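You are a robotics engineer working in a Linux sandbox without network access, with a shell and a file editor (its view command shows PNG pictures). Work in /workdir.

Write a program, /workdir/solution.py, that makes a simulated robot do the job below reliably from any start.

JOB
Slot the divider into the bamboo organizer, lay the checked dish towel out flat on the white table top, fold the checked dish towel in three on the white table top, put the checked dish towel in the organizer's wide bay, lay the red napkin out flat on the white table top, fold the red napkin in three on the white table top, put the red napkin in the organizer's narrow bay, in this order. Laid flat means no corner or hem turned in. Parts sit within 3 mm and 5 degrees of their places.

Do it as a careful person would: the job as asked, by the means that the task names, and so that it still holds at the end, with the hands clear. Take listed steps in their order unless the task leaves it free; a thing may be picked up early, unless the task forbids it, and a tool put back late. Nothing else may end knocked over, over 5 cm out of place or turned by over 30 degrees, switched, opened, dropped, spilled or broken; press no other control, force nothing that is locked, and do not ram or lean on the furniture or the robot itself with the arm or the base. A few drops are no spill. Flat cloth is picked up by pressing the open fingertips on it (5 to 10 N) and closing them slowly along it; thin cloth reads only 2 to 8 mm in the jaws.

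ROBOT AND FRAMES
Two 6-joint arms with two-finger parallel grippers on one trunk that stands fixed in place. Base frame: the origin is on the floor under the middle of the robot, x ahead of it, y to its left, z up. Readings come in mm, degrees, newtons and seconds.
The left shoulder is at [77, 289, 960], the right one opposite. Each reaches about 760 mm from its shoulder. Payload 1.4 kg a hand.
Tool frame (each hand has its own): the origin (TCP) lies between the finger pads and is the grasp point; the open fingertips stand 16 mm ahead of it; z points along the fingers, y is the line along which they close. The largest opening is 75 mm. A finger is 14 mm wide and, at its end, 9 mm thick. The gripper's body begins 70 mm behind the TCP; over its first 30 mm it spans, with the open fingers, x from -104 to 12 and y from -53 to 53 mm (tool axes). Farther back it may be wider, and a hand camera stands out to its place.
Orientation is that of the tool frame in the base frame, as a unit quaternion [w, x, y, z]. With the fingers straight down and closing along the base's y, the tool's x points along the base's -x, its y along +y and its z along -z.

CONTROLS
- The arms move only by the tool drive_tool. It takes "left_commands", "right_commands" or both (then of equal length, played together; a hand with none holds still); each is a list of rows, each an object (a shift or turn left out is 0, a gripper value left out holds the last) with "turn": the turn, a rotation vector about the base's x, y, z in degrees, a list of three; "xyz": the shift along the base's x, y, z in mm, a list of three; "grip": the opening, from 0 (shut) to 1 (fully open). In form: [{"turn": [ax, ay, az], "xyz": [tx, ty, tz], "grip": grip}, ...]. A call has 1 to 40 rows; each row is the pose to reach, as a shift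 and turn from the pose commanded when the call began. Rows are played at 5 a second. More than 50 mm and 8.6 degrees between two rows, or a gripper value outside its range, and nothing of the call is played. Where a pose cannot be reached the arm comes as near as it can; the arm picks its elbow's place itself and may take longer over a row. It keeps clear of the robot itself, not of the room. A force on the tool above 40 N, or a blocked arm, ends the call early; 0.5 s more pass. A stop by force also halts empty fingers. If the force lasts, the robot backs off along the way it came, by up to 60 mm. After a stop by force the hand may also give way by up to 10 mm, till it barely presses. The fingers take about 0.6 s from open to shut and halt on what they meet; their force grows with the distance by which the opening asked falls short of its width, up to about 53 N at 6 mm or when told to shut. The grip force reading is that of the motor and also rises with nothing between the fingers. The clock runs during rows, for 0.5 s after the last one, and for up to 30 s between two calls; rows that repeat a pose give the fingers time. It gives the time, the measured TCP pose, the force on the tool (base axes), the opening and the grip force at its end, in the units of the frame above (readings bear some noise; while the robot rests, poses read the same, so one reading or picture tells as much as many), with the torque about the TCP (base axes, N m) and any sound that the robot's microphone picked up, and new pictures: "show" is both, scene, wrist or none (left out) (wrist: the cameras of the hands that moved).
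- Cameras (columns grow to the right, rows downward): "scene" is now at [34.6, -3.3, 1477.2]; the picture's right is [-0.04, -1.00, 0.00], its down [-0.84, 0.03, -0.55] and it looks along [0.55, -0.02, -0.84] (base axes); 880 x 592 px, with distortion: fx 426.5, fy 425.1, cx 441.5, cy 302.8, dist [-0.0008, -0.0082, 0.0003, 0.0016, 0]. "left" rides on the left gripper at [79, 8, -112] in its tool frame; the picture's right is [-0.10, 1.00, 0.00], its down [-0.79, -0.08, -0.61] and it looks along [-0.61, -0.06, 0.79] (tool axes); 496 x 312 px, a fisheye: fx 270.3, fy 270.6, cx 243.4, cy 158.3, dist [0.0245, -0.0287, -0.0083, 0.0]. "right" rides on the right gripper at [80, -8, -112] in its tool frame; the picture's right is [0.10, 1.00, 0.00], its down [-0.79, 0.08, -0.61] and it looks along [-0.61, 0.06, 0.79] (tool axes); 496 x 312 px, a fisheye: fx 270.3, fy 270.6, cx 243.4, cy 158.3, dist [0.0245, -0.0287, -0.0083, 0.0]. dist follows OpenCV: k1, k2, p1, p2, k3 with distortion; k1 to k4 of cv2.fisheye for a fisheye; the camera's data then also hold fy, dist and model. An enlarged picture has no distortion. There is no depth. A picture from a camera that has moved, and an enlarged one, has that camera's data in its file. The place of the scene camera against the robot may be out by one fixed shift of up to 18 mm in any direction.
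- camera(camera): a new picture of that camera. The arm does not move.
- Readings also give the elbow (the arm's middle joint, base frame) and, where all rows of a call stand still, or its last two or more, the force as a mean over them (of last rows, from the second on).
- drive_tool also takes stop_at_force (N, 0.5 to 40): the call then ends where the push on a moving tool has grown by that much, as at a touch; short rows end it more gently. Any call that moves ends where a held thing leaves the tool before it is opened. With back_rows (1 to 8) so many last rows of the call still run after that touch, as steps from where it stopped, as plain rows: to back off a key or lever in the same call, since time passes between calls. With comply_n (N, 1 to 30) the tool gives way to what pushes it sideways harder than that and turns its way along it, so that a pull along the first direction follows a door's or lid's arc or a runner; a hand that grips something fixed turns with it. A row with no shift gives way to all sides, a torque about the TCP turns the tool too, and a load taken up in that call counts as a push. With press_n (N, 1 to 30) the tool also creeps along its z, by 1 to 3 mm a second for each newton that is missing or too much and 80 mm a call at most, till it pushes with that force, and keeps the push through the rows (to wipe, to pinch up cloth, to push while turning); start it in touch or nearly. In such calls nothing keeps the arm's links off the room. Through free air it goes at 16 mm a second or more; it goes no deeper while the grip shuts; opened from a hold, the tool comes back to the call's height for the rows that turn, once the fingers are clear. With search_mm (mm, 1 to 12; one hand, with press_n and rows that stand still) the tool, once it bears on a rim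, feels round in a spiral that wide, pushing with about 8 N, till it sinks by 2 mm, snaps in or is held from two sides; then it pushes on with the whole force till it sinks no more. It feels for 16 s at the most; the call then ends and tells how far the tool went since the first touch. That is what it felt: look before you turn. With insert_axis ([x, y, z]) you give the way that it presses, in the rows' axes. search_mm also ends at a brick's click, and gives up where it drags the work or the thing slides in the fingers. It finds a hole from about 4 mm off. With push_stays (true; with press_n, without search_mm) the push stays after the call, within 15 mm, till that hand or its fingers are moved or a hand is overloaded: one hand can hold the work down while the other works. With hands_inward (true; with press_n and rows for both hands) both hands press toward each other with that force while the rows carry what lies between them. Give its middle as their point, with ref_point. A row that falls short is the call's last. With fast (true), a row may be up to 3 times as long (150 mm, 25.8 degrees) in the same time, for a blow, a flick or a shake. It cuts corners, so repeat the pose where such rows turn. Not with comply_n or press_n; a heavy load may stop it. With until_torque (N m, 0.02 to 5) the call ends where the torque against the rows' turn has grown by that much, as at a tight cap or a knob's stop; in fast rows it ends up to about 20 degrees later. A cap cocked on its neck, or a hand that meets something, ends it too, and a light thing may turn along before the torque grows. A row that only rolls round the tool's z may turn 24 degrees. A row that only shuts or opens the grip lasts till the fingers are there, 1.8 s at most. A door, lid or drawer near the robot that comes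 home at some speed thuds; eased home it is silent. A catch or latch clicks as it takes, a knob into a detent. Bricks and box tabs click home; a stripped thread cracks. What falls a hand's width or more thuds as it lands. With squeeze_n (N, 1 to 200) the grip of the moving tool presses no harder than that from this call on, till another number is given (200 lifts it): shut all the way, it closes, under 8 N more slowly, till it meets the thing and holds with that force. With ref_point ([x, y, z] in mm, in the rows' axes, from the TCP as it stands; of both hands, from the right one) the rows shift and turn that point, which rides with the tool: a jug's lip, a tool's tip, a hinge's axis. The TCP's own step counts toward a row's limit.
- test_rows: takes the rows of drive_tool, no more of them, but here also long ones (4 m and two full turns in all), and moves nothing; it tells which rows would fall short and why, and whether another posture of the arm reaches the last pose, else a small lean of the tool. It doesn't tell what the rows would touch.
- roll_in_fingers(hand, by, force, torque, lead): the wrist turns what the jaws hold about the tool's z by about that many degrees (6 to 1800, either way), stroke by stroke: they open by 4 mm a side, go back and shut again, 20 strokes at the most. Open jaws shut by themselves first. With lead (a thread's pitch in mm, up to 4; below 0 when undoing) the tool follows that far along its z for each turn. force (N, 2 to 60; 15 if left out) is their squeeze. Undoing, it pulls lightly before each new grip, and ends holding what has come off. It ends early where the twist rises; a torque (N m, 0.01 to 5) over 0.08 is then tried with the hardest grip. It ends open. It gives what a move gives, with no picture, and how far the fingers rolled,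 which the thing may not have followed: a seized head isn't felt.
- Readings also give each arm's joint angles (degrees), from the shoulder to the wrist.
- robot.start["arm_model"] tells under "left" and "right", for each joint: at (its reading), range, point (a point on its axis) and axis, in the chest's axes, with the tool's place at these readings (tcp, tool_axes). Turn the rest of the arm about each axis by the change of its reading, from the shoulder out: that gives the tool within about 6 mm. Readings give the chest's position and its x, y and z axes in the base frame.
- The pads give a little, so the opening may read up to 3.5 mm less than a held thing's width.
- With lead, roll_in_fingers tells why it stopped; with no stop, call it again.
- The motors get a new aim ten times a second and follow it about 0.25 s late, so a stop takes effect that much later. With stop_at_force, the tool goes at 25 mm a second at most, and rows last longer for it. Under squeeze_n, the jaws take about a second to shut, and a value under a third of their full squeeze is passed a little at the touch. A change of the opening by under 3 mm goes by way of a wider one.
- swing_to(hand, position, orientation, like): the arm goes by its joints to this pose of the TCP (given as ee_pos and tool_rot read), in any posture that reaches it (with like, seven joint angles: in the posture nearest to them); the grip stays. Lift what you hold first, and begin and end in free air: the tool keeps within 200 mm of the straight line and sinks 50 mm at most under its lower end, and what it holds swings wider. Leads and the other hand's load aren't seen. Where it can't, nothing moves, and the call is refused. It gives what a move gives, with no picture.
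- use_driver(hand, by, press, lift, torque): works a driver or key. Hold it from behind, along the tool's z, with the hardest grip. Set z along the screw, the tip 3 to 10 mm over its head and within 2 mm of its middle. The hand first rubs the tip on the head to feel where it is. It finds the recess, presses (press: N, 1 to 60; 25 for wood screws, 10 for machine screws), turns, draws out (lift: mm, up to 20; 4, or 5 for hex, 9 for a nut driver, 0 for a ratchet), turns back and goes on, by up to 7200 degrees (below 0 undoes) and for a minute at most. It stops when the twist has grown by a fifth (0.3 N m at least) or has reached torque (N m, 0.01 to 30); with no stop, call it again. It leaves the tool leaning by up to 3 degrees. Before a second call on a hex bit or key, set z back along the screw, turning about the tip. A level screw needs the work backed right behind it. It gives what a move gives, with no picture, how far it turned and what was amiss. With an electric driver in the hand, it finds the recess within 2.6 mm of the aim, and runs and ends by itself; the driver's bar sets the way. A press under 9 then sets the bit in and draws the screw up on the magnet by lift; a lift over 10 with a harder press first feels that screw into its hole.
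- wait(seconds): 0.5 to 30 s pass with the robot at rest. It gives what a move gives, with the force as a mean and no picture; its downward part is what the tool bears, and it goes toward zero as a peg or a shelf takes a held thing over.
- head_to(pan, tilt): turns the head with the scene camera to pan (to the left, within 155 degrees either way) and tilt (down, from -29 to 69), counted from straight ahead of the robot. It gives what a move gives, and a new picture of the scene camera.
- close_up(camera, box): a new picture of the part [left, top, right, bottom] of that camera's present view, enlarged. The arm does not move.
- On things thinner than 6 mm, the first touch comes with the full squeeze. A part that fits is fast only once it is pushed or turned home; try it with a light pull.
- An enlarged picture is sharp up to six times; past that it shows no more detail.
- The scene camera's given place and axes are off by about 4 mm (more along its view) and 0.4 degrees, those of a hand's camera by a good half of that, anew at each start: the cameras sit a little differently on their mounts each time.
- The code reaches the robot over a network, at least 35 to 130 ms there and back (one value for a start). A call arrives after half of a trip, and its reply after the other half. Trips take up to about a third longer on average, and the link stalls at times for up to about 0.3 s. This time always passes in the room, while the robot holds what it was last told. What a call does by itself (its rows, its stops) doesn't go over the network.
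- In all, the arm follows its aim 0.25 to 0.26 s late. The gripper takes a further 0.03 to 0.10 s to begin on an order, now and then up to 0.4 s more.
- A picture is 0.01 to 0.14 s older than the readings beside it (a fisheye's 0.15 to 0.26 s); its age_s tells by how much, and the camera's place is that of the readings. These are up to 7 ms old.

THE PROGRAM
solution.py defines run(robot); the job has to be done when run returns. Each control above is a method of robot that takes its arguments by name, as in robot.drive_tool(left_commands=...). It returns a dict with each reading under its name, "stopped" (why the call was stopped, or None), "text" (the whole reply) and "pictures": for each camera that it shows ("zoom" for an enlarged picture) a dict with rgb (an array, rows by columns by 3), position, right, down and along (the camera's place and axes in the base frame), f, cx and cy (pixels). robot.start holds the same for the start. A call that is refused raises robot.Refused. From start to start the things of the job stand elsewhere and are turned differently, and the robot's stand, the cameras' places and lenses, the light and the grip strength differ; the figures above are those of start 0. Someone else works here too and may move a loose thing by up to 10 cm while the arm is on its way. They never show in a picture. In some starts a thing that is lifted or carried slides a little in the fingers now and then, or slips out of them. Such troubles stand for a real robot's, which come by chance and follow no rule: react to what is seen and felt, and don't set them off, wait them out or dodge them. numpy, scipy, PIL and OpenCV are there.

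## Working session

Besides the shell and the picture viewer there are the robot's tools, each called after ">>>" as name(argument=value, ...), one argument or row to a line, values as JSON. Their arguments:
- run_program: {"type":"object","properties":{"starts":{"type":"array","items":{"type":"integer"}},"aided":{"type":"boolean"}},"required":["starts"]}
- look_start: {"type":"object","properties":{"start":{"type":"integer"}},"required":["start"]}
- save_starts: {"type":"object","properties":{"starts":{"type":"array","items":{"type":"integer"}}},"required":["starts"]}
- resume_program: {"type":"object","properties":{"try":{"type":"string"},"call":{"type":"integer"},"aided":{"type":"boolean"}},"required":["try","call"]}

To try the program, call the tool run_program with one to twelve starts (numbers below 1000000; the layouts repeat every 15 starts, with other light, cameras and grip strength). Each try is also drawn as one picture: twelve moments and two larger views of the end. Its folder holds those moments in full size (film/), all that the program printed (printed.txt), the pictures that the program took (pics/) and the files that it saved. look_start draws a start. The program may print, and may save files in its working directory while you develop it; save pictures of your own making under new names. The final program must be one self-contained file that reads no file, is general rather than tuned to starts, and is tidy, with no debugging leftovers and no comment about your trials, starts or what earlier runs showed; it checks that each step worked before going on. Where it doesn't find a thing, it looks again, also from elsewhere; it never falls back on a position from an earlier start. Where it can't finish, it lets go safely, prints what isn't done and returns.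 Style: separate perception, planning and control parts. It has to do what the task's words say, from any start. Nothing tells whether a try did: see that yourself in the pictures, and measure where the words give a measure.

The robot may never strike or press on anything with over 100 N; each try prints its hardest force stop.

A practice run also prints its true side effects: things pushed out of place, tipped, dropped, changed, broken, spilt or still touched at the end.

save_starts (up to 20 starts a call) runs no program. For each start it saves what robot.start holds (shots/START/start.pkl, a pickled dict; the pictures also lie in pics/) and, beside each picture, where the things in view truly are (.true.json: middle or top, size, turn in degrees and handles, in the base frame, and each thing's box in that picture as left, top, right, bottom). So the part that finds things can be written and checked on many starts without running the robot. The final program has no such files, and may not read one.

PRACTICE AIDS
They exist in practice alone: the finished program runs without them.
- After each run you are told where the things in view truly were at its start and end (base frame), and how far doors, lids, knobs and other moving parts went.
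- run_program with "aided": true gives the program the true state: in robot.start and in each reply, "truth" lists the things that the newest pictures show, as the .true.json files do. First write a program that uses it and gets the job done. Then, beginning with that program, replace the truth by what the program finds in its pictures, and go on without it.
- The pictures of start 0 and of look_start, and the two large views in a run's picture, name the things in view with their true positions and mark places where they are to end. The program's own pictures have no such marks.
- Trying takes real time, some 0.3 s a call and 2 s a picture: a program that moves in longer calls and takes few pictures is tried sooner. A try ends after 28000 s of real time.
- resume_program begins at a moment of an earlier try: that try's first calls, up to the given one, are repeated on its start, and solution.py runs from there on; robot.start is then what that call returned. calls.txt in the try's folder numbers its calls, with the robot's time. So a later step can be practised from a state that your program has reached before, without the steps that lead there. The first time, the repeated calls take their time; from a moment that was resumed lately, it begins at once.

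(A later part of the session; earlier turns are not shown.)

```bash
cd /workdir; ls; wc -l src/* dev/*.py; cat dev/x2.py; cat dev/dbg.py; cat dev/mk.sh
```

```text
__pycache__
dev
pics
runs
shots
solution.py
src
start0
   207 src/a_base.py
   342 src/b_see.py
   144 src/d_ctl.py
    84 src/e_job.py
    63 dev/cal.py
    39 dev/cal2.py
    37 dev/cal3.py
    18 dev/cl.py
    84 dev/ctl.py
    45 dev/dbg.py
    30 dev/divreach.py
    32 dev/e1.py
    26 dev/e2.py
    23 dev/e3.py
    37 dev/e4.py
    29 dev/e5.py
    79 dev/e6.py
    23 dev/e7.py
    36 dev/kin.py
   112 dev/lib.py
    16 dev/sh.py
    10 dev/sheet.py
    11 dev/t1.py
    20 dev/t2.py
    14 dev/t3.py
    24 dev/t4.py
    11 dev/t5.py
    27 dev/t6.py
    18 dev/t7.py
    70 dev/x1.py
   127 dev/x2.py
  1838 total
_fa=fit_arm_errors
def fit_arm_errors(e,v,t,o):
    if t: log('touch err',e.correct(t[0]).tip[2]-o.foot)
    _fa(e,v,t,o); log('cal',e.hand,e.values)
def pinch(S,seen,G,width=38,press=7,anchor=1.0,lift=10,level=False,roll=0.0,thick=0):
    """G: hand -> (spot,yaw,pitch,inward)"""
    A=S.arms
    sg={h:np.sign(heading(G[h][1]+90)@G[h][3]) for h in G}
    at=lambda h,z: Pose(at_height(G[h][0],S.level+z),pointing(G[h][1],G[h][2],-sg[h]*roll))
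    for h in G: A.errors[h].trim[:2]=0
    if any(norm(A.pose(h).tip[:2]-G[h][0])>30 for h in G): A.move({h:[at(h,95),at(h,22+thick)] for h in G},[FAST,CARRY],grips={h:width for h in G},hold=1)
    else: A.move({h:[at(h,22+thick)] for h in G},CARRY,grips={h:width for h in G},hold=3)
    M={}
    for h in G:
        M[h]=match_views(seen,A.hand_picture(h),A.pose(h),A.opening(h),G[h][0],S.level+1+thick); A.errors[h].trim[:2]-=M[h][0]
    A.move({h:[at(h,10),at(h,4)] for h in G},[60,SLOW]); A.touch_down(G,press); info={}
    for h in G:
        z=A.pose(h).tip[2]-S.level-1-6*np.sin(np.radians(G[h][2]))
        lever=1000*np.dot(A.state[h+'_ft_torque'],unit(np.cross(A.pose(h).rot[:,1],UP)))/max(A.force(h)[2],4)*sg[h]
        if level: A.level_fingers(h,press,width)
        info[h]=('shift',M[h][0],'like',M[h][1],'z',z,'lever',round(lever),'F',A.force(h)[2],'err',A.pose(h).tip[:2]-G[h][0])
        if not thick: A.errors[h].trim[2]-=0.6*np.clip(z,-4,4)
    ks=np.array([0.8,0.6,0.4,0.2,0,0]); rows={}
    for h in G:
        p=A.reading(h); ax=p.rot[:,1]*[1,1,0]*sg[h]; rows[h]=[p.shifted(ax*anchor*width/2*(1-k)+ax*0.3*i) for i,k in enumerate(ks)]
    A.play(rows,{h:width*ks for h in G},press_n=press,insert_axis=[0,0,-1])
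    if any(A.opening(h)>8 for h in G): A.stand(G,2,{h:0 for h in G})
    o={h:A.opening(h) for h in G}
    try: A.shift({h:UP*lift for h in G},30)
    except Setback as e: log('  ',e)
    for h in G: log('pinch',h,G[h][0].round(),round(G[h][1]),G[h][2],'roll',roll,*info[h],'open',o[h],A.opening(h))
    return {h:A.opening(h)>0.45 for h in G}
def grasp(S,seen,G,**kw):
    r0=kw.pop('roll',0)
    for roll in (0,1.5,-1.5,3):
        ok=pinch(S,seen,G,roll=r0+roll,**kw); G={h:v for h,v in G.items() if not ok[h]}
        if not G: return
    raise Setback('pinch')
def pick_pitch(hand,spot,yaw,level,lo=0):
    for p in range(lo,50,2):
        if min(joint_room(hand,Pose(at_height(spot,level+z),pointing(yaw,p))) for z in (0,25))>5: return p
    return 48
def setup(robot):
    S=Station(robot); A=S.arms
    A.park(SIDE,0,grips={h:0 for h in SIDE}); A.call('head_to',pan=0,tilt=56); S.find_organizer(); log('org',S.organizer.centre,S.organizer.yaw,S.level)
    for h in SIDE: S.calibrate(h)
    S.off=S.organizer.centre[:2]-[485,-322]
    return S
def pair(S,x,y,z,span,yaws,pitch):
    return {h:Pose(np.array([x+S.off[0],y+S.off[1]+SIDE[h]*span/2,S.level+z]),pointing(yaws[h],pitch)) for h in SIDE}
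def path(*W): return {h:[w[h] for w in W] for h in W[0]}
def span(A): return norm(A.pose('left').tip-A.pose('right').tip)
def lay(S,yc,full,V,far=560,hang=256,skew=0):
    A=S.arms; s=min(span(A),full-50); yaws={h:-SIDE[h]*40 for h in SIDE}; P=lambda x,z,s,p=15: pair(S,x,yc,z,s,yaws,p)
    A.move(path(P(400,150,s,25),P(400,hang+30,s,25)),150)
    while s<full+6:
        s=min(s+35,full-12) if s<full-13 else s+8
        A.move(path(P(400,hang+30,s,25)),SLOW,hold=1); pull=A.force('right')[1]-A.force('left')[1]
        if pull>7: break
    log(f'   span {s:.0f} {span(A):.0f} pull {pull:.1f}')
    save('hang',S.overview().rgb.astype(np.uint8)[60:400,190:700])
    s=span(A)-V.get('slack',6)
    A.move(path(P(280,hang-10,s),P(280,hang/2,s)),150,hold=1)
    end=P(far,8,s); end['left']=end['left'].shifted([-skew,0,0]); mid={h:end[h].shifted([-25,0,10]) for h in SIDE}
    A.move(path(P(380,45,s),mid,end),[CARRY,CARRY,50])
    A.stand(SIDE,2,{h:24 for h in SIDE})
    A.shift({h:np.array([10,6*SIDE[h],30]) for h in SIDE},60)
    A.park(SIDE,S.level+120)
def grab_pair(S,seen,V,targets,pitch):
    C={h:min(seen.corners,key=lambda c:norm(c.point-targets[h])) for h in SIDE}; G={}
    for h,c in C.items():
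        spot=c.point-c.outward*13; yaw=bearing(-c.outward)+90*(1 if h=='left' else -1)+(0 if pitch else 0)
        yaw=wrap(yaw-azimuth(h,spot),180)+azimuth(h,spot)
        if pitch: yaw={'right':35,'left':0}[h]
        G[h]=(spot,yaw,pick_pitch(h,spot,yaw,S.level,pitch),-c.outward)
    log('gap',arm_gap({h:Pose(at_height(G[h][0],S.level),pointing(*G[h][1:3])) for h in G}))
    grasp(S,seen,G)
def zoom(S,tag,lo=(300,-150),hi=(620,280)):
    S.overview(); save(tag,S.close_up([[x+S.off[0],y+S.off[1],S.level] for x in (lo[0],hi[0]) for y in (lo[1],hi[1])]).rgb.astype(np.uint8)[::2,::2])
def fold(S,seen,side,travel,V,layers):
    A=S.arms; sh=Sheet(seen.line); log('sheet',sh.centre,sh.yaw,sh.depth,sh.span); inward=-side*sh.across; ins=V.get('ins',10)
    edge=lambda a: sh.point(a,side*(sh.span/2-ins))
    if V.get('one'): P={'left' if side>0 else 'right':edge(0)}
    else:
        hn,hf=('right','left') if side>0 else ('left','right'); b=V.get('b',12); P={hn:edge(-sh.depth/2+b),hf:edge(sh.depth/2-b-V.get('bf',0))}
    G={}
    for h,p in P.items():
        az=azimuth(h,p); yaw=sh.yaw if V.get('one') or (h==hf) else az-side*10
        G[h]=(p,yaw,pick_pitch(h,p,yaw,S.level,0 if V.get('one') or h==hf else 30),inward)
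    if len(G)>1:
        A.move({h:[Pose(at_height(P[h]+(heading(azimuth(h,P[h]))*-60),S.level+130),pointing(G[h][1],G[h][2]))] if h==hf else [A.pose(h)] for h in G})
    grasp(S,seen,G,roll=V.get('roll',0))
    W={h:[] for h in P}; T=travel-2*ins
    for h in P:
        p=A.pose(h).tip[:2]; e=P[h]+inward*T; rad=T/2
        for a in np.linspace(0,np.pi,9)[1:]:
            q=p+(e-p)*(1-np.cos(a))/2; z=8+V.get('h',0.7)*rad*np.sin(a)+(V.get('ze',4)+4*layers)*a/np.pi
            if len(G)>1 and h==hn: yaw=G[h][1]+(azimuth(h,e)-side*10-G[h][1])*a/np.pi; pit=max(G[h][2],35)
            else: yaw=G[h][1]; pit=G[h][2]
            W[h].append(Pose(at_height(q,S.level+z),pointing(yaw,pit)))
    A.move({h:w[:4] for h,w in W.items()},90); zoom(S,'mid')
    A.move({h:w[4:] for h,w in W.items()},90); zoom(S,'end')
    A.stand(P,2,{h:24 for h in P})
    A.shift({h:at_height(inward*10,30) for h in P},60)
    if len(G)>1: A.shift({h:at_height(heading(azimuth(h,P[h]))*(-90 if h==hn else -10),60) for h in P},CARRY)
    A.park(P,S.level+120)
def stow(S,seen,V,bay_y=-260):
    A=S.arms; sh=Sheet(seen.line); log('sheet',sh.centre,sh.yaw,sh.depth,sh.span); h='right'; ins=V.get('tin',14); w=V.get('tw',50)
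    spot=sh.point(-sh.depth/2+ins,0); yaw=sh.yaw+90
    grasp(S,seen,{h:(spot,yaw,pick_pitch(h,spot,yaw,S.level),sh.ahead)},width=w,thick=6,press=V.get('tp',8),anchor=V.get('ta',1)); snap(A,h,'stack')
    p=A.pose(h).tip; L=sh.depth-ins; P=lambda x,y,z: Pose(np.array([x+S.off[0],y+S.off[1],S.level+z]),pointing(90))
    A.move({h:[Pose(p+at_height(sh.ahead*40,L*0.45),pointing(yaw)),Pose(p+at_height(sh.ahead*130,L+55)-[0,50,0],pointing(90))]},100,hold=2); zoom(S,'hung',(450,-200),(800,200))
    A.move({h:[P(585,bay_y,L+62)]},100,hold=5); zoom(S,'over',(450,-480),(900,-150))
    x1=485+sh.depth/2+V.get('dx',0); W=[P(x1-8,bay_y,L+15)]+[P(x1-L*t-(6 if t<1 else 0),bay_y,10+L*(1-t)*k) for t,k in ((0.15,1),(0.5,1.05),(0.85,1.05),(1,1))]
    A.move({h:W},70); zoom(S,'in',(320,-480),(680,-160))
    A.stand([h],2,{h:20}); A.shift({h:np.array([3,0,70])},60); A.park([h],S.level+120); zoom(S,'done',(320,-480),(680,-160)); log(truth('towel'))
@guarded
def run(robot):
    V={1:dict(one=1),2:dict(one=1,h=0.4,tin=20,tw=60),3:dict(one=1,h=0.95,ins=14,ta=0),7:dict(),11:dict(h=0.45,bf=15,tin=8,tw=44),12:dict(one=1,h=0.7,ze=25,tin=25,tw=70),13:dict(h=0.8,b=30,tin=20,tw=60,ta=0),14:dict(one=1,h=0.25,ins=7,tp=12)}[START%15]; log(V)
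    S=setup(robot); A=S.arms
    seen=S.find_cloth(TOWEL); grab_pair(S,seen,V,{'right':S.off+[403,-46],'left':S.off+[371,108]},27); lay(S,55,364,V,skew=20); seen=S.find_cloth(TOWEL)
    sh=Sheet(seen.line); log('sheet',sh.centre-S.off,sh.yaw,sh.depth,sh.span)
    if abs(sh.yaw)>4 or sh.depth<245 or sh.span<370 or abs(sh.centre[1]-S.off[1]-65)>14:
        grab_pair(S,seen,V,{'right':S.off+[320,-130],'left':S.off+[320,250]},0); lay(S,64,366,V); seen=S.find_cloth(TOWEL)
    fold(S,seen,1,256,V,0); seen=S.find_cloth(TOWEL)
    fold(S,seen,-1,250,V,1); seen=S.find_cloth(TOWEL)
    stow(S,seen,V)


# ---- dev hooks
import os,re,time,pickle,traceback
from PIL import Image
np.set_printoptions(precision=1,suppress=True,linewidth=220)
START=int(re.search(r'start(\d+)',os.getcwd()).group(1)) if re.search(r'start(\d+)',os.getcwd()) else 0
D=dict(n=0,t=0,t0=time.time(),k=0,truth={})
def log(*a):
    with open('log.txt','a') as f: print(f"[{D['n']} t={D['t']:.0f}]",*[round(float(x),2) if isinstance(x,(float,np.floating)) else x for x in a],file=f)
_call=Arms.call
def call(self,control,**a):
    r=_call(self,control,**a); D['n']+=1; D['t']=self.state['time']; D['arms']=self
    for t in r.get('truth',[]) or []: D['truth'][t['name']]=t
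    if control=='drive_tool':
        for l in r['text'].split('\n'):
            if not any(k in l for k in ('time:','_ee_pos','_tool_rot','wrist_force','ft_torque','_opening','finger_force','joint angles','_elbow','chest','head pan','mean force','joints allow','stops so far','truth','picture','as was asked')): log('   !',l[:170])
    return r
Arms.call=call
def truth(name):
    for k,t in D['truth'].items():
        if name in k: return t
def save(tag,im):
    D['k']+=1; Image.fromarray(np.ascontiguousarray(im)).save(f"d{D['k']:03d}_{D['n']}_{tag}.jpg",quality=88)
def top_rgb(pic,v):
    px=pic.project(v.points).astype(np.float32); return cv2.remap(pic.rgb,px[...,0],px[...,1],cv2.INTER_LINEAR).astype(np.uint8)[::-1,::-1].copy()
def draw(pic,s,marks=()):
    v=s.view; im=top_rgb(pic,v); H,W=im.shape[:2]; P=lambda p:(int(round(W-1-(p[1]-v.low[1]))),int(round(H-1-(p[0]-v.low[0]))))
    for p in s.line[::4]: cv2.circle(im,P(p),0,(0,255,0),-1)
    for c in s.corners:
        cv2.circle(im,P(c.point),3,(255,0,255),1); cv2.putText(im,f'{c.flaw:.1f}',P(c.point+c.outward*14+[0,10]),0,0.4,(255,0,0),1)
    return im
_find=Station.find_cloth
def find_cloth(self,cloth):
    s=_find(self,cloth); save('look',draw(self.picture,s)); t=truth(cloth.name)
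    log('look',cloth.name[:3],'cover',s.cover,'c',s.centre,'sides',s.sides,'yaw',s.yaw,'| true',*([np.array(t['corners']).astype(int).tolist(),t['top_z']] if t else [])); return s
Station.find_cloth=find_cloth
def snap(arms,hand,tag):
    save(tag+hand[0],arms.call('camera',camera=hand)['pictures'][hand]['rgb'][20:230,90:400])
def guarded(f):
    def run(robot):
        try: f(robot)
        except Exception: log(traceback.format_exc()[-900:]); print('EXC')
        log('end real',time.time()-D['t0'])
    return run
#!/bin/bash
# solution.py = src parts + the given dev files
cd /workdir; cat src/[a-z]_*.py > solution.py; for f in "$@"; do cat dev/$f >> solution.py; done; python3 -m py_compile solution.py && date
```

```bash
cd /workdir; cat src/a_base.py src/d_ctl.py
```

```text
"""Slot the divider into the organizer, then flatten, fold in three and stow the towel and the napkin.

Parts: geometry, the arm model, perception, planning, control, and the job that ties them together.
Lengths are in mm, angles in degrees, forces in newtons, all in the base frame.
"""
from dataclasses import dataclass
from itertools import combinations

import cv2
import numpy as np
from scipy import ndimage, optimize
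from scipy.spatial.transform import Rotation

SIDE = {"left": 1.0, "right": -1.0}
OTHER = {"left": "right", "right": "left"}
UP = np.array([0.0, 0.0, 1.0])


class Setback(Exception):
    """A step did not work; the caller may look again and retry."""


# ---------------------------------------------------------------------------------------------
# Geometry
# ---------------------------------------------------------------------------------------------

def norm(v):
    return np.linalg.norm(v, axis=-1)


def unit(v):
    v = np.asarray(v, float)
    return v / np.maximum(norm(v), 1e-9)[..., None]


def heading(angle):
    """The level unit vector (x, y) with this bearing."""
    return np.array([np.cos(np.radians(angle)), np.sin(np.radians(angle))])


def bearing(v):
    return np.degrees(np.arctan2(v[1], v[0]))


def wrap(angle, period=360.0):
    return (angle + period / 2) % period - period / 2


def leftward(v):
    return np.array([-v[1], v[0]])


def at_height(xy, z):
    return np.array([xy[0], xy[1], z], float)


def turn(axis, angle):
    return Rotation.from_rotvec(unit(axis) * angle, degrees=True).as_matrix()


def turn_between(start, end):
    """The rotation vector that takes one orientation to another."""
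    return Rotation.from_matrix(end @ start.T).as_rotvec(degrees=True)


# ---------------------------------------------------------------------------------------------
# Arm model
# ---------------------------------------------------------------------------------------------

FINGER_REACH = 16.0
FULL_OPENING = 75.0
FOOT = {hand: np.array([60.0, 300.0 * side, 960.0]) for hand, side in SIDE.items()}
SHOULDER_OFFSET, UPPER_ARM, FOREARM, FOREARM_KINK, WRIST_LINK = 20.0, 264.0, 252.3, 13.8, 74.1
WRIST_TO_TCP = np.array([44.0, 0.0, 166.3])
JOINT_LOW = np.array([-148.0, -88.0, 28.0, -88.0, 2.0, -118.0])
JOINT_HIGH = np.array([173.0, 118.0, 175.0, 84.0, 178.0, 118.0])
# Balls (x, y, z, radius in the tool frame) that cover the fingers, the gripper and its camera.
HAND_BALLS = np.array([
    [0, 0, 0, 18], [-8, 0, -32, 32], [-20, 25, -78, 36], [-20, -25, -78, 36], [-72, 22, -85, 36],
    [-72, -22, -85, 36], [-44, 0, -128, 38], [35, 0, -105, 18], [82, 0, -114, 22]], float)


@dataclass
class Pose:
    """A hand's fingertip point and tool orientation."""
    tip: np.ndarray
    rot: np.ndarray

    @property
    def tcp(self):
        return self.tip - FINGER_REACH * self.rot[:, 2]

    def shifted(self, shift):
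        return Pose(self.tip + shift, self.rot)

    def turned(self, axis, angle):
        return Pose(self.tip, turn(axis, angle) @ self.rot)

    def toward(self, other, share):
        part = Rotation.from_rotvec(turn_between(self.rot, other.rot) * share, degrees=True)
        return Pose(self.tip + (other.tip - self.tip) * share, part.as_matrix() @ self.rot)


def pointing(yaw=0.0, pitch=0.0, roll=0.0):
    """Fingers down, facing `yaw`; `pitch` swings them that way and `roll` to its left."""
    facing = Rotation.from_euler("ZXY", [yaw, roll, -pitch], degrees=True)
    return facing.as_matrix() @ np.diag([-1.0, 1.0, -1.0])


def azimuth(hand, point):
    return bearing(np.asarray(point)[:2] - FOOT[hand][:2])


def posture(hand, pose):
    """Joint angles and link points for a pose, or None where the arm is too short."""
    wrist = pose.tcp - pose.rot @ WRIST_TO_TCP
    swing = azimuth(hand, wrist)
    out, across = at_height(heading(swing), 0), at_height(heading(swing + 90), 0)
    fingers = pose.rot[:, 2]
    dip = np.arctan2(fingers @ out, fingers[2]) % (2 * np.pi)
    along = np.sin(dip) * out + np.cos(dip) * UP
    front = np.sin(dip) * UP - np.cos(dip) * out
    shoulder, knuckle = FOOT[hand] + SHOULDER_OFFSET * out, wrist - WRIST_LINK * along
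    span = knuckle - shoulder
    cosine = (span @ span - UPPER_ARM ** 2 - FOREARM ** 2) / (2 * UPPER_ARM * FOREARM)
    if abs(cosine) > 1:
        return None
    bend = np.arccos(cosine)
    lift = np.arctan2(span @ out, span[2]) - np.arctan2(FOREARM * np.sin(bend), UPPER_ARM + FOREARM * cosine)
    elbow = shoulder + UPPER_ARM * (np.sin(lift) * out + np.cos(lift) * UP)
    angles = np.degrees([0, lift, bend, dip - lift - bend, np.arccos(np.clip(fingers @ across, -1, 1)),
                         np.arctan2(pose.rot[:, 1] @ front, -pose.rot[:, 0] @ front)])
    angles += [-SIDE[hand] * swing, 0, FOREARM_KINK, -FOREARM_KINK, 0, 0]
    over = np.cos(lift + bend) * -out + np.sin(lift + bend) * UP
    return angles, (shoulder, elbow, elbow + 55 * over, knuckle, wrist, front)


def joint_room(hand, pose):
    """Degrees left to the nearest joint limit; negative where the pose is out of reach."""
    found = posture(hand, pose)
    return -99.0 if found is None else min((found[0] - JOINT_LOW).min(), (JOINT_HIGH - found[0]).min())


def within_reach(hand, pose, room=3.0):
    """The pose with the fingers leant away from the arm's foot just as far as reaching needs."""
    axis = at_height(heading(azimuth(hand, pose.tip) - 90), 0)
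    for lean in np.arange(0.0, 80.0, 1.5):
        leant = pose.turned(axis, lean)
        if joint_room(hand, leant) >= room:
            return leant
    return pose


def hand_balls(pose):
    return np.c_[pose.tcp + HAND_BALLS[:, :3] @ pose.rot.T, HAND_BALLS[:, 3]]


def arm_balls(hand, pose):
    """Balls (x, y, z, radius) that cover the whole arm."""
    found = posture(hand, pose)
    if found is None:
        return hand_balls(pose)
    shoulder, elbow, crest, knuckle, wrist, front = found[1]
    links = [(shoulder, elbow, 46, 6), (crest, knuckle, 46, 6), (wrist, wrist + 72 * front, 36, 3)]
    balls = [np.c_[np.linspace(a, b, count), np.full(count, radius)] for a, b, radius, count in links]
    return np.vstack(balls + [hand_balls(pose)])


def gap_between(first, second):
    """The least distance between two sets of balls."""
    return (norm(first[:, None, :3] - second[None, :, :3]) - first[:, None, 3] - second[None, :, 3]).min()


def arm_gap(poses):
    return gap_between(*(arm_balls(hand, poses[hand]) for hand in SIDE))


class ArmErrors:
    """How a hand's true pose, in the frame that the scene camera measures in, differs from its reading.

    The model is an offset for each joint, a shift of the whole arm and a shift of the hand.
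    """
    SPREAD = np.array([1.0, 1.0, 1.0, 3.0, 2.0, 3.0, 10.0, 10.0, 10.0, 2.0, 2.0, 2.0])

    def __init__(self, hand):
        self.hand = hand
        self.values = np.zeros(len(self.SPREAD))
        self.trim = np.zeros(3)
        self.roll = 0.0

    def effects(self, pose):
        """The shift and turn of the fingertips for a unit of each model value."""
        shoulder, elbow, _, knuckle, wrist, front = posture(self.hand, within_reach(self.hand, pose, -20))[1]
        across = at_height(heading(azimuth(self.hand, wrist) + 90), 0)
        joints = [(FOOT[self.hand], UP), (shoulder, across), (elbow, across), (knuckle, across),
                  (wrist, front), (wrist, pose.rot[:, 2])]
        turning = [np.r_[np.radians(np.cross(axis, pose.tip - point)), axis] for point, axis in joints]
        return np.c_[np.transpose(turning), np.eye(6, 3), np.eye(6, 3) @ pose.rot]

    def correct(self, pose, sign=1.0):
        """The true pose for a reading; with sign -1, the reading for a true pose."""
        error = self.effects(pose) @ self.values + np.r_[self.trim, self.roll * pose.rot[:, 0]]
        return displaced(pose, sign * error)


def displaced(pose, error):
    return Pose(pose.tip + error[:3], Rotation.from_rotvec(error[3:], degrees=True).as_matrix() @ pose.rot)


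# ---------------------------------------------------------------------------------------------
# Control
# ---------------------------------------------------------------------------------------------

FAST, CARRY, SLOW = 210.0, 120.0, 40.0
ROWS_PER_SECOND, ROWS_PER_CALL, ROW_TURN = 5.0, 40, 7.5
PARKED = {hand: Pose(np.array([250.0, 400.0 * side, 1005.0]), pointing(25 * side, 5)) for hand, side in SIDE.items()}


class Arms:
    """Both arms, moved in true poses and kept clear of each other."""

    def __init__(self, robot):
        self.robot = robot
        self.state = dict(robot.start)
        self.errors = {hand: ArmErrors(hand) for hand in SIDE}

    def call(self, control, **arguments):
        try:
            reply = getattr(self.robot, control)(**arguments)
        except self.robot.Refused as refusal:
            raise Setback(f"{control} was refused: {refusal}") from refusal
        self.state.update(reply)
        return reply

    def reading(self, hand):
        w, x, y, z = self.state[hand + "_tool_rot"]
        rot = Rotation.from_quat([x, y, z, w]).as_matrix()
        return Pose(np.array(self.state[hand + "_ee_pos"]) + FINGER_REACH * rot[:, 2], rot)

    def pose(self, hand):
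        return self.errors[hand].correct(self.reading(hand))

    def force(self, hand):
        return np.array(self.state[hand + "_wrist_force"], float)

    def opening(self, hand):
        return self.state[hand + "_opening"]

    def hand_picture(self, hand):
        data = self.call("camera", camera=hand)["pictures"][hand]
        return Picture(data).remount(self.reading(hand), self.pose(hand))

    def aim(self, hand, pose):
        """The reading at which the hand truly stands at the pose, leant if reaching needs it."""
        return within_reach(hand, self.errors[hand].correct(pose, -1), 2.0)

    def play(self, rows, grips=None, **options):
        """Drive through read poses, one a row. `grips` gives a hand one opening (mm), or one a row."""
        count = len(next(iter(rows.values())))
        for first in range(0, count, ROWS_PER_CALL):
            commands = {}
            for hand, poses in rows.items():
                origin = self.reading(hand) if first == 0 else poses[first - 1]
                lines = [{"xyz": (pose.tcp - origin.tcp).tolist(), "turn": turn_between(origin.rot, pose.rot).tolist()}
                         for pose in poses[first:first + ROWS_PER_CALL]]
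                if grips and hand in grips:
                    for line, width in zip(lines, np.broadcast_to(grips[hand], count)[first:]):
                        line["grip"] = float(width / FULL_OPENING)
                commands[hand + "_commands"] = lines
            reply = self.call("drive_tool", **commands, **options)
            if reply["stopped"]:
                return reply["stopped"]
        return None

    def route(self, ways, speed):
        """Rows through the waypoints, at these speeds (mm/s) for the legs, eased in and out."""
        here = {hand: self.pose(hand) for hand in ways}
        track, clock = [{hand: self.reading(hand) for hand in ways}], [0.0]
        legs = len(next(iter(ways.values())))
        for leg, leg_speed in enumerate(np.broadcast_to(speed, legs)):
            goal = {hand: ways[hand][leg] for hand in ways}
            parts = 1 + int(max(max(norm(goal[h].tip - here[h].tip) / 25, norm(turn_between(here[h].rot, goal[h].rot)) / 8)
                                for h in ways))
            for part in range(1, parts + 1):
                last, step = track[-1], {h: self.aim(h, here[h].toward(goal[h], part / parts)) for h in ways}
                clock.append(clock[-1] + 1e-3 + max(
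                    max(norm(step[h].tcp - last[h].tcp) * ROWS_PER_SECOND / leg_speed,
                        norm(turn_between(last[h].rot, step[h].rot)) / ROW_TURN) for h in ways))
                track.append(step)
            here = goal
        count, paces = 0, np.zeros(0)
        while paces.sum() < clock[-1]:
            count += 1
            paces = np.minimum(1.0, 0.45 * np.minimum(np.arange(count) + 1, count - np.arange(count)))
        marks = np.interp(np.cumsum(paces) * clock[-1] / paces.sum(), clock, np.arange(len(clock)))
        firsts = np.minimum(marks.astype(int), len(track) - 2)
        return {h: [track[i][h].toward(track[i + 1][h], mark - i) for i, mark in zip(firsts, marks)] for h in ways}

    def move(self, ways, speed=FAST, grips=None, hold=0, **options):
        """Move hands through lists of true poses; a Setback if they would meet or do not arrive."""
        rows = {hand: poses + poses[-1:] * hold for hand, poses in self.route(ways, speed).items()}
        standing = {hand: self.reading(hand) for hand in SIDE}
        least = min(5.0, arm_gap(standing) - 5)
        if any(arm_gap({**standing, **dict(zip(rows, poses))}) < least for poses in zip(*rows.values())):
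            raise Setback("the arms would come too near each other")
        stopped = self.play(rows, grips, **options)
        if stopped and "left the tool" in stopped:
            raise Setback("the held thing slipped out")
        if stopped and "stop_at_force" not in options:
            raise Setback(stopped)
        if not stopped and max(norm(self.reading(hand).tip - rows[hand][-1].tip) for hand in rows) > 30:
            raise Setback("a hand did not arrive")
        return stopped

    def shift(self, shifts, speed=SLOW, **options):
        return self.move({hand: [self.pose(hand).shifted(shift)] for hand, shift in shifts.items()}, speed, **options)

    def stand(self, hands, rows, grips=None, **options):
        return self.play({hand: [self.reading(hand)] * rows for hand in hands}, grips, **options)

    def park(self, hands, clear, grips=None):
        """Rise to the height `clear` and draw back out of the scene camera's view."""
        ways = {}
        for hand in hands:
            pose = self.pose(hand)
            if norm(pose.tip - PARKED[hand].tip) > 25:
                ways[hand] = [pose.shifted(UP * max(clear - pose.tip[2], 0)), PARKED[hand]]
        if ways:
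            self.move(ways, grips=grips)

    def touch_down(self, hands, press):
        """Let the fingertips sink till they bear on the table with about `press` newtons."""
        for _ in range(4):
            before = {hand: self.reading(hand).tip[2] for hand in hands}
            stopped = self.stand(hands, 4, press_n=press, insert_axis=[0, 0, -1])
            if stopped:
                raise Setback(stopped)
            if all(before[h] - self.reading(h).tip[2] < 2 or self.force(h)[2] > 0.8 * press for h in hands):
                return
        raise Setback("the fingers did not reach the table")

    def level_fingers(self, hand, press, opening):
        """Roll a pressing hand till both fingertips bear."""
        for size in (1.5, 1.1, 0.8, 0.5):
            pose = self.reading(hand)
            axis = unit(np.cross(pose.rot[:, 1], UP))
            lever = 1000 * np.dot(self.state[hand + "_ft_torque"], axis) / max(self.force(hand)[2], 4)
            share = np.clip(lever / (opening / 2 + 3), -1, 1)
            if abs(share) < 0.5:
                break
            self.play({hand: [pose.turned(axis, share * size)] * 2}, press_n=press)
```

```bash
cd /workdir; cat src/b_see.py
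```

```text
# ---------------------------------------------------------------------------------------------
# The things of the job
# ---------------------------------------------------------------------------------------------

ORGANIZER_SIZE = np.array([314.0, 298.0, 45.0])
ORGANIZER_WALL, ORGANIZER_FLOOR, SLOT_OFFSET = 7.0, 4.0, 23.0
DIVIDER_SIZE = np.array([298.0, 8.0, 52.0])
REST_SIZE = np.array([140.0, 44.0, 22.0])
REST_FLOOR = 6.0


@dataclass(frozen=True)
class Cloth:
    name: str
    length: float
    width: float
    checked: bool


TOWEL = Cloth("checked dish towel", 384.0, 256.0, True)
NAPKIN = Cloth("red napkin", 270.0, 270.0, False)


@dataclass
class Box:
    centre: np.ndarray
    rot: np.ndarray
    size: np.ndarray

    SIGNS = np.array([[i, j, k] for i in (-1, 1) for j in (-1, 1) for k in (-1, 1)])
    EDGES = np.array([(a, b) for a, b in combinations(range(8), 2) if a ^ b in (1, 2, 4)])

    @classmethod
    def standing(cls, xy, foot, yaw, size):
        return cls(at_height(xy, foot + size[2] / 2), turn(UP, yaw), size)

    @property
    def yaw(self):
        return bearing(self.rot[:, 0])

    @property
    def foot(self):
        return self.centre[2] - self.size[2] / 2

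    def point(self, local):
        return self.centre + np.asarray(local, float) @ self.rot.T

    def corners(self):
        return self.point(self.SIGNS * self.size / 2)

    def outside(self, origin, rays):
        """The angle (radians) by which each ray from the origin passes outside the box's silhouette."""
        corners = unit(self.corners() - origin)
        planes = unit(np.cross(corners[self.EDGES[:, 0]], corners[self.EDGES[:, 1]]))
        sides = planes @ corners.T
        planes = np.vstack([planes[sides.max(1) < 1e-7], -planes[sides.min(1) > -1e-7]])
        return (rays @ planes.T).max(1)


# ---------------------------------------------------------------------------------------------
# Perception
# ---------------------------------------------------------------------------------------------

class Picture:
    """A camera's picture with its optics, and its colours measured against the white table."""

    def __init__(self, data):
        self.origin = np.array(data["position"], float)
        self.axes = np.array([data["right"], data["down"], data["along"]], float)
        self.focal = data["f"]
        self.matrix = np.array([[data["f"], 0, data["cx"]], [0, data.get("fy", data["f"]), data["cy"]], [0, 0, 1.0]])
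        self.distortion = np.array(data.get("dist", np.zeros(5)), float)
        self.lens = cv2.fisheye if data.get("model") == "fisheye" else cv2
        self.rgb = cv2.GaussianBlur(np.asarray(data["rgb"], np.float32), (0, 0), 0.8)
        logs = np.log(self.rgb + 4)
        blue = logs[..., 2][self.rgb.max(2) < 250]
        low, high = np.percentile(blue, [85, 97])
        logs -= np.median(logs[(logs[..., 2] >= low) & (logs[..., 2] <= high)], axis=0)
        self.warm, self.red, self.light = logs[..., 0] - logs[..., 2], logs[..., 0] - logs[..., 1], logs.mean(2)

    def remount(self, read, true):
        """Put a hand's camera where it is with the hand at `true` rather than at `read`."""
        change = true.rot @ read.rot.T
        self.origin = true.tip + change @ (self.origin - read.tip)
        self.axes = self.axes @ change.T
        return self

    def project(self, points):
        local = ((np.reshape(points, (-1, 3)) - self.origin) @ self.axes.T)
        local[:, 2] = np.maximum(local[:, 2], 1e-3)
        pixels = self.lens.projectPoints(local[:, None], np.zeros(3), np.zeros(3), self.matrix, self.distortion)[0]
        return pixels.reshape(np.shape(points)[:-1] + (2,))

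    def rays(self, pixels):
        flat = self.lens.undistortPoints(np.array(pixels, float).reshape(-1, 1, 2), self.matrix, self.distortion)[:, 0]
        return unit(np.c_[flat, np.ones(len(flat))] @ self.axes)

    @staticmethod
    def sample(layer, pixels):
        return ndimage.map_coordinates(layer, [pixels[..., 1], pixels[..., 0]], order=1, cval=np.nan)

    def wood(self):
        return (self.warm > 0.45) & (self.red < 0.62 * self.warm) & (self.light > -1.9)


class TopView:
    """A picture redrawn as seen from above on a level plane: rows run along x, columns along y."""

    def __init__(self, picture, low, high, level, step=1.0):
        self.low, self.step = np.floor(np.asarray(low, float)[:2]), step
        xs, ys = (np.arange(self.low[i], high[i], step) for i in (0, 1))
        self.points = np.dstack(np.meshgrid(xs, ys, indexing="ij") + (np.full((len(xs), len(ys)), level),))
        pixels = picture.project(self.points)
        layers = [picture.sample(layer, pixels) for layer in (picture.warm, picture.red, picture.light)]
        self.seen = np.isfinite(layers[0])
        self.warm, self.red, self.light = (np.nan_to_num(layer).astype(np.float32) for layer in layers)
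        self.wood = (self.warm > 0.45) & (self.red < 0.62 * self.warm) & (self.light > -1.9)

    def disc(self, radius):
        size = 2 * int(round(radius / self.step)) + 1
        return cv2.getStructuringElement(cv2.MORPH_ELLIPSE, (size, size))

    def morph(self, mask, operation, radius):
        pad = int(radius / self.step) + 2
        done = cv2.morphologyEx(np.pad(mask, pad).astype(np.uint8), operation, self.disc(radius))
        return done[pad:-pad, pad:-pad] > 0

    def outlines(self, mask, least_area):
        """Counter-clockwise outlines of the mask's patches, the largest first."""
        found = cv2.findContours(mask.astype(np.uint8), cv2.RETR_EXTERNAL, cv2.CHAIN_APPROX_NONE)[0]
        lines = [self.low + self.step * contour[:, 0, ::-1] for contour in found]
        lines = [line if area(line) > 0 else line[::-1] for line in lines if abs(area(line)) >= least_area]
        return sorted(lines, key=area, reverse=True)

    def dye(self, cloth):
        """From 0 to 1, how strongly each cell shows the cloth's colour."""
        return np.clip(-self.warm / 0.6 if cloth.checked else (self.red - 0.55 * np.clip(self.warm, 0, 0.9)) / 0.5, 0, 1)

    def cloth_mask(self, cloth):
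        dye = self.dye(cloth)
        if not cloth.checked:
            return self.morph(self.morph(dye > 0.5, cv2.MORPH_CLOSE, 4), cv2.MORPH_OPEN, 1)
        blue = self.morph((dye > 0.75) & (self.light < -0.5), cv2.MORPH_OPEN, 1)
        tinged = (dye > 0.22) & (self.light < -0.2) & self.morph(blue, cv2.MORPH_DILATE, 20)
        return self.morph(self.morph(tinged, cv2.MORPH_CLOSE, 13), cv2.MORPH_OPEN, 1)


def area(line):
    return 0.5 * np.sum(line[:, 0] * np.roll(line[:, 1], -1) - line[:, 1] * np.roll(line[:, 0], -1))


def least_rectangle(points):
    """Centre, side lengths (the longer first) and bearing of the longer side."""
    centre, sides, angle = cv2.minAreaRect(np.asarray(points, np.float32))
    return np.array(centre), np.sort(sides)[::-1], wrap(angle + (0 if sides[0] >= sides[1] else 90), 180)


def robust_fit(misses, guess, spread, scales, firm=lambda values: []):
    """The values near `guess` that make most of `misses(values)` and all of `firm(values)` small."""
    values = guess = np.asarray(guess, float)
    for scale in scales:
        def cost(trial):
            miss = misses(trial) / scale
            return np.r_[0.5 * np.sign(miss) * np.sqrt(np.log1p(miss ** 2)), (trial - guess) / spread, firm(trial)]
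        values = optimize.least_squares(cost, values, x_scale=spread, xtol=1e-4, ftol=1e-4, max_nfev=30).x
    return values


def wood_edge_rays(picture):
    """Rays through the edges where wood stands against the white table."""
    wood = picture.wood()
    found = cv2.findContours(wood.astype(np.uint8), cv2.RETR_LIST, cv2.CHAIN_APPROX_NONE)[0]
    cells = np.vstack([np.zeros((1, 2), int)] + [contour[::3, 0] for contour in found if len(contour) > 30])
    slope = np.gradient(cv2.GaussianBlur(wood.astype(np.float32), (0, 0), 2.5))
    outward = -unit(np.c_[slope[1][cells[:, 1], cells[:, 0]], slope[0][cells[:, 1], cells[:, 0]]])
    steps = np.linspace(-4, 4, 17)
    across = cells[:, None] + outward[:, None] * steps[:, None]
    blue, warm, light = (picture.sample(layer, across) for layer in (picture.rgb[..., 2], picture.warm, picture.light))
    clear = np.isfinite(blue).all(1) & (np.abs(warm[:, -1]) < 0.3) & (light[:, -1] > -1.0) & (blue[:, -1] > 1.5 * blue[:, 0])
    clear[0] = False
    rise = np.clip(np.diff(blue[clear]), 0, None) ** 3
    offset = rise @ (steps[1:] + steps[:-1]) / 2 / rise.sum(1)
    return picture.rays(cells[clear] + outward[clear] * offset[:, None]) if clear.any() else np.zeros((0, 3))


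def fit_boxes(picture, boxes_for, guess, spread, gate):
    """Fit boxes to the wood's outline; gives the values and the length of outline (mm) that agrees.

    Only edges within `gate` mm of the first guess's silhouette count.
    """
    rays = wood_edge_rays(picture)
    distance = norm(boxes_for(guess)[0].centre - picture.origin)

    def misses(values):
        return distance * np.min([box.outside(picture.origin, rays) for box in boxes_for(values)], axis=0)

    rays = rays[np.abs(misses(guess)) < gate]
    if len(rays) < 20:
        return np.asarray(guess, float), 0.0
    values = robust_fit(misses, guess, np.asarray(spread, float), (gate / 3, 2.0, 0.7))
    return values, np.sum(np.abs(misses(values)) < 1.5) * 3 * distance / picture.focal


def fit_arm_errors(errors, views, touches, organizer):
    """Set an arm's error model from (read pose, picture) views of the organizer and read poses on the table."""
    sights = []
    for pose, picture in views:
        rays = wood_edge_rays(picture)
        near = np.abs(organizer.outside(picture.origin, rays)) < 0.16
        sights.append((pose, errors.effects(pose), (picture.origin - pose.tip) @ pose.rot, rays[near] @ pose.rot))

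    def misses(values):
        angles = []
        for pose, effects, origin, rays in sights:
            true = displaced(pose, effects @ values)
            angles.append(organizer.outside(true.tip + true.rot @ origin, rays @ true.rot.T))
        return np.degrees(np.concatenate(angles))

    heights = [(pose.tip[2] - organizer.foot, errors.effects(pose)[2]) for pose in touches]
    values = robust_fit(misses, np.zeros(len(errors.SPREAD)), errors.SPREAD, (2.0, 0.7, 0.3),
                        lambda trial: [3 * (height + effect @ trial) for height, effect in heights])
    agreeing = np.sum(np.abs(misses(values)) < 0.4)
    if agreeing < 150:
        raise Setback(f"the {errors.hand} hand's camera does not see enough of the organizer")
    errors.values = values


@dataclass
class Corner:
    point: np.ndarray
    outward: np.ndarray
    edges: tuple
    flaw: float
    place: float


def resampled(line):
    """A closed outline, lightly smoothed, with a point every mm."""
    line = ndimage.gaussian_filter1d(line.astype(float), 1.0, axis=0, mode="wrap")
    run = np.r_[0, np.cumsum(norm(np.roll(line, -1, 0) - line))]
    marks = np.arange(0, run[-1], 1.0)
    return np.c_[tuple(np.interp(marks, run, np.r_[line[:, i], line[0, i]]) for i in (0, 1))]


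def find_corners(line, reach=30):
    """Places where two straight stretches of the outline meet at about a right angle."""
    before, after = unit(np.roll(line, 20, 0) - line), unit(np.roll(line, -20, 0) - line)
    convex = after[:, 0] * before[:, 1] - after[:, 1] * before[:, 0] > 0
    bend = np.where(convex, 180 - np.degrees(np.arccos(np.clip(np.sum(before * after, 1), -1, 1))), 0)
    corners = []
    for i in np.nonzero((bend > 45) & (bend == ndimage.maximum_filter1d(bend, 31, mode="wrap")))[0]:
        middles, edges, wobble = [], [], 0.0
        for way in (-1, 1):
            stretch = line[(i + way * np.arange(5, reach)) % len(line)]
            middles.append(stretch.mean(0))
            along = np.linalg.svd(stretch - middles[-1], full_matrices=False)[2][0]
            edges.append(along * np.sign(along @ (stretch[-1] - stretch[0])))
            wobble += np.std((stretch - middles[-1]) @ leftward(along))
        angle = np.degrees(np.arccos(np.clip(edges[0] @ edges[1], -1, 1)))
        if not 40 < angle < 135:
            continue
        point = middles[0] + edges[0] * np.linalg.solve(np.c_[edges[0], -edges[1]], middles[1] - middles[0])[0]
        blunt = norm(line - point).min()
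        flaw = abs(angle - 90) / 12 + wobble / 1.2 + max(blunt - 2, 0) / 2.5
        corners.append(Corner(point if blunt < 5 else line[i], -unit(edges[0] + edges[1]), tuple(edges), flaw, i / len(line)))
    return corners


class Sighting:
    """A cloth as the scene camera sees it."""

    def __init__(self, cloth, view, line):
        self.cloth, self.view = cloth, view
        self.line = resampled(line)
        self.area = area(self.line)
        self.cover = self.area / (cloth.length * cloth.width)
        self.centre, self.sides, self.yaw = least_rectangle(self.line)
        self.corners = find_corners(self.line)

    def depth(self, point):
        """How far inside the outline a point lies; negative outside."""
        return cv2.pointPolygonTest(self.line.astype(np.float32), tuple(map(float, point[:2])), True)


class Sheet:
    """The rectangle that an outline follows for the most part: `across` points left, `ahead` away."""

    def __init__(self, line):
        centre, _, yaw = least_rectangle(line)
        yaw = wrap(yaw, 90)
        for _ in range(3):
            axes = np.array([heading(yaw), heading(yaw + 90)])
            local = (line - centre) @ axes.T
            half = np.percentile(np.abs(local), 90, axis=0)
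            offsets, slopes, weights = np.zeros((2, 2)), [], []
            for axis in (0, 1):
                for end, sign in enumerate((-1, 1)):
                    side = local[(sign * local[:, axis] > 0) & (np.abs(local[:, 1 - axis]) < 0.75 * half[1 - axis])]
                    slope, offsets[axis, end] = np.polyfit(side[:, 1 - axis], side[:, axis], 1) if len(side) > 9 else (0, 0)
                    slopes.append(slope if axis else -slope)
                    weights.append(half[1 - axis] ** 2)
            centre = centre + offsets.mean(1) @ axes
            yaw += np.degrees(np.average(slopes, weights=weights))
        self.centre, self.yaw = centre, yaw
        self.ahead, self.across = heading(yaw), heading(yaw + 90)
        self.depth, self.span = offsets[:, 1] - offsets[:, 0]

    def point(self, ahead, across):
        return self.centre + ahead * self.ahead + across * self.across


def hidden_by_fingers(points, origin, pose, opening):
    """Which points the hand's own fingers hide from its camera."""
    eye, local = (origin - pose.tip) @ pose.rot, (points - pose.tip) @ pose.rot
    share = (eye[0] - 4) / np.maximum(eye[0] - local[..., 0], 1e-3)
    crossing = eye + (local - eye) * share[..., None]
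    height, aside = -crossing[..., 2], np.abs(crossing[..., 1])
    return (height > 55) | ((height > -4) & (aside < opening / 2 + 9 + 0.6 * height))


def match_views(sighting, picture, pose, opening, spot, level, reach=24):
    """By how much the hand's camera sees the cloth round `spot` shifted, and how well it matches."""
    half = 60
    close = TopView(picture, np.floor(spot) - half, np.floor(spot) + half + 0.5, level)
    foreign = close.morph(close.wood | ((close.light < -1.1) & (close.dye(sighting.cloth) < 0.3)), cv2.MORPH_DILATE, 3)
    usable = close.seen & ~foreign & ~hidden_by_fingers(close.points, picture.origin, pose, opening)
    weight = (usable * np.exp(-norm(close.points[..., :2] - spot) ** 2 / (2 * 30.0 ** 2))).astype(np.float32)
    weight /= max(weight.sum(), 1e-6)
    patch = cv2.GaussianBlur(close.dye(sighting.cloth), (0, 0), 1.5)
    patch -= np.sum(weight * patch)
    first = np.round(close.low - sighting.view.low).astype(int) - reach
    size = 2 * (half + reach) + 1
    known = cv2.warpAffine(cv2.GaussianBlur(sighting.view.dye(sighting.cloth), (0, 0), 1.5),
                           np.array([[1.0, 0, -first[1]], [0, 1.0, -first[0]]]), (size, size))
    mean, square, product = (cv2.matchTemplate(a, b, cv2.TM_CCORR)
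                             for a, b in ((known, weight), (known ** 2, weight), (known, weight * patch)))
    likeness = product / np.sqrt((square - mean ** 2 + 1e-3) * (np.sum(weight * patch ** 2) + 1e-3))
    shifts = reach - np.dstack(np.mgrid[:2 * reach + 1, :2 * reach + 1])
    best = np.unravel_index(np.argmax(likeness - 0.06 * (norm(shifts) / reach) ** 2), likeness.shape)
    return shifts[best].astype(float), float(likeness[best])
```

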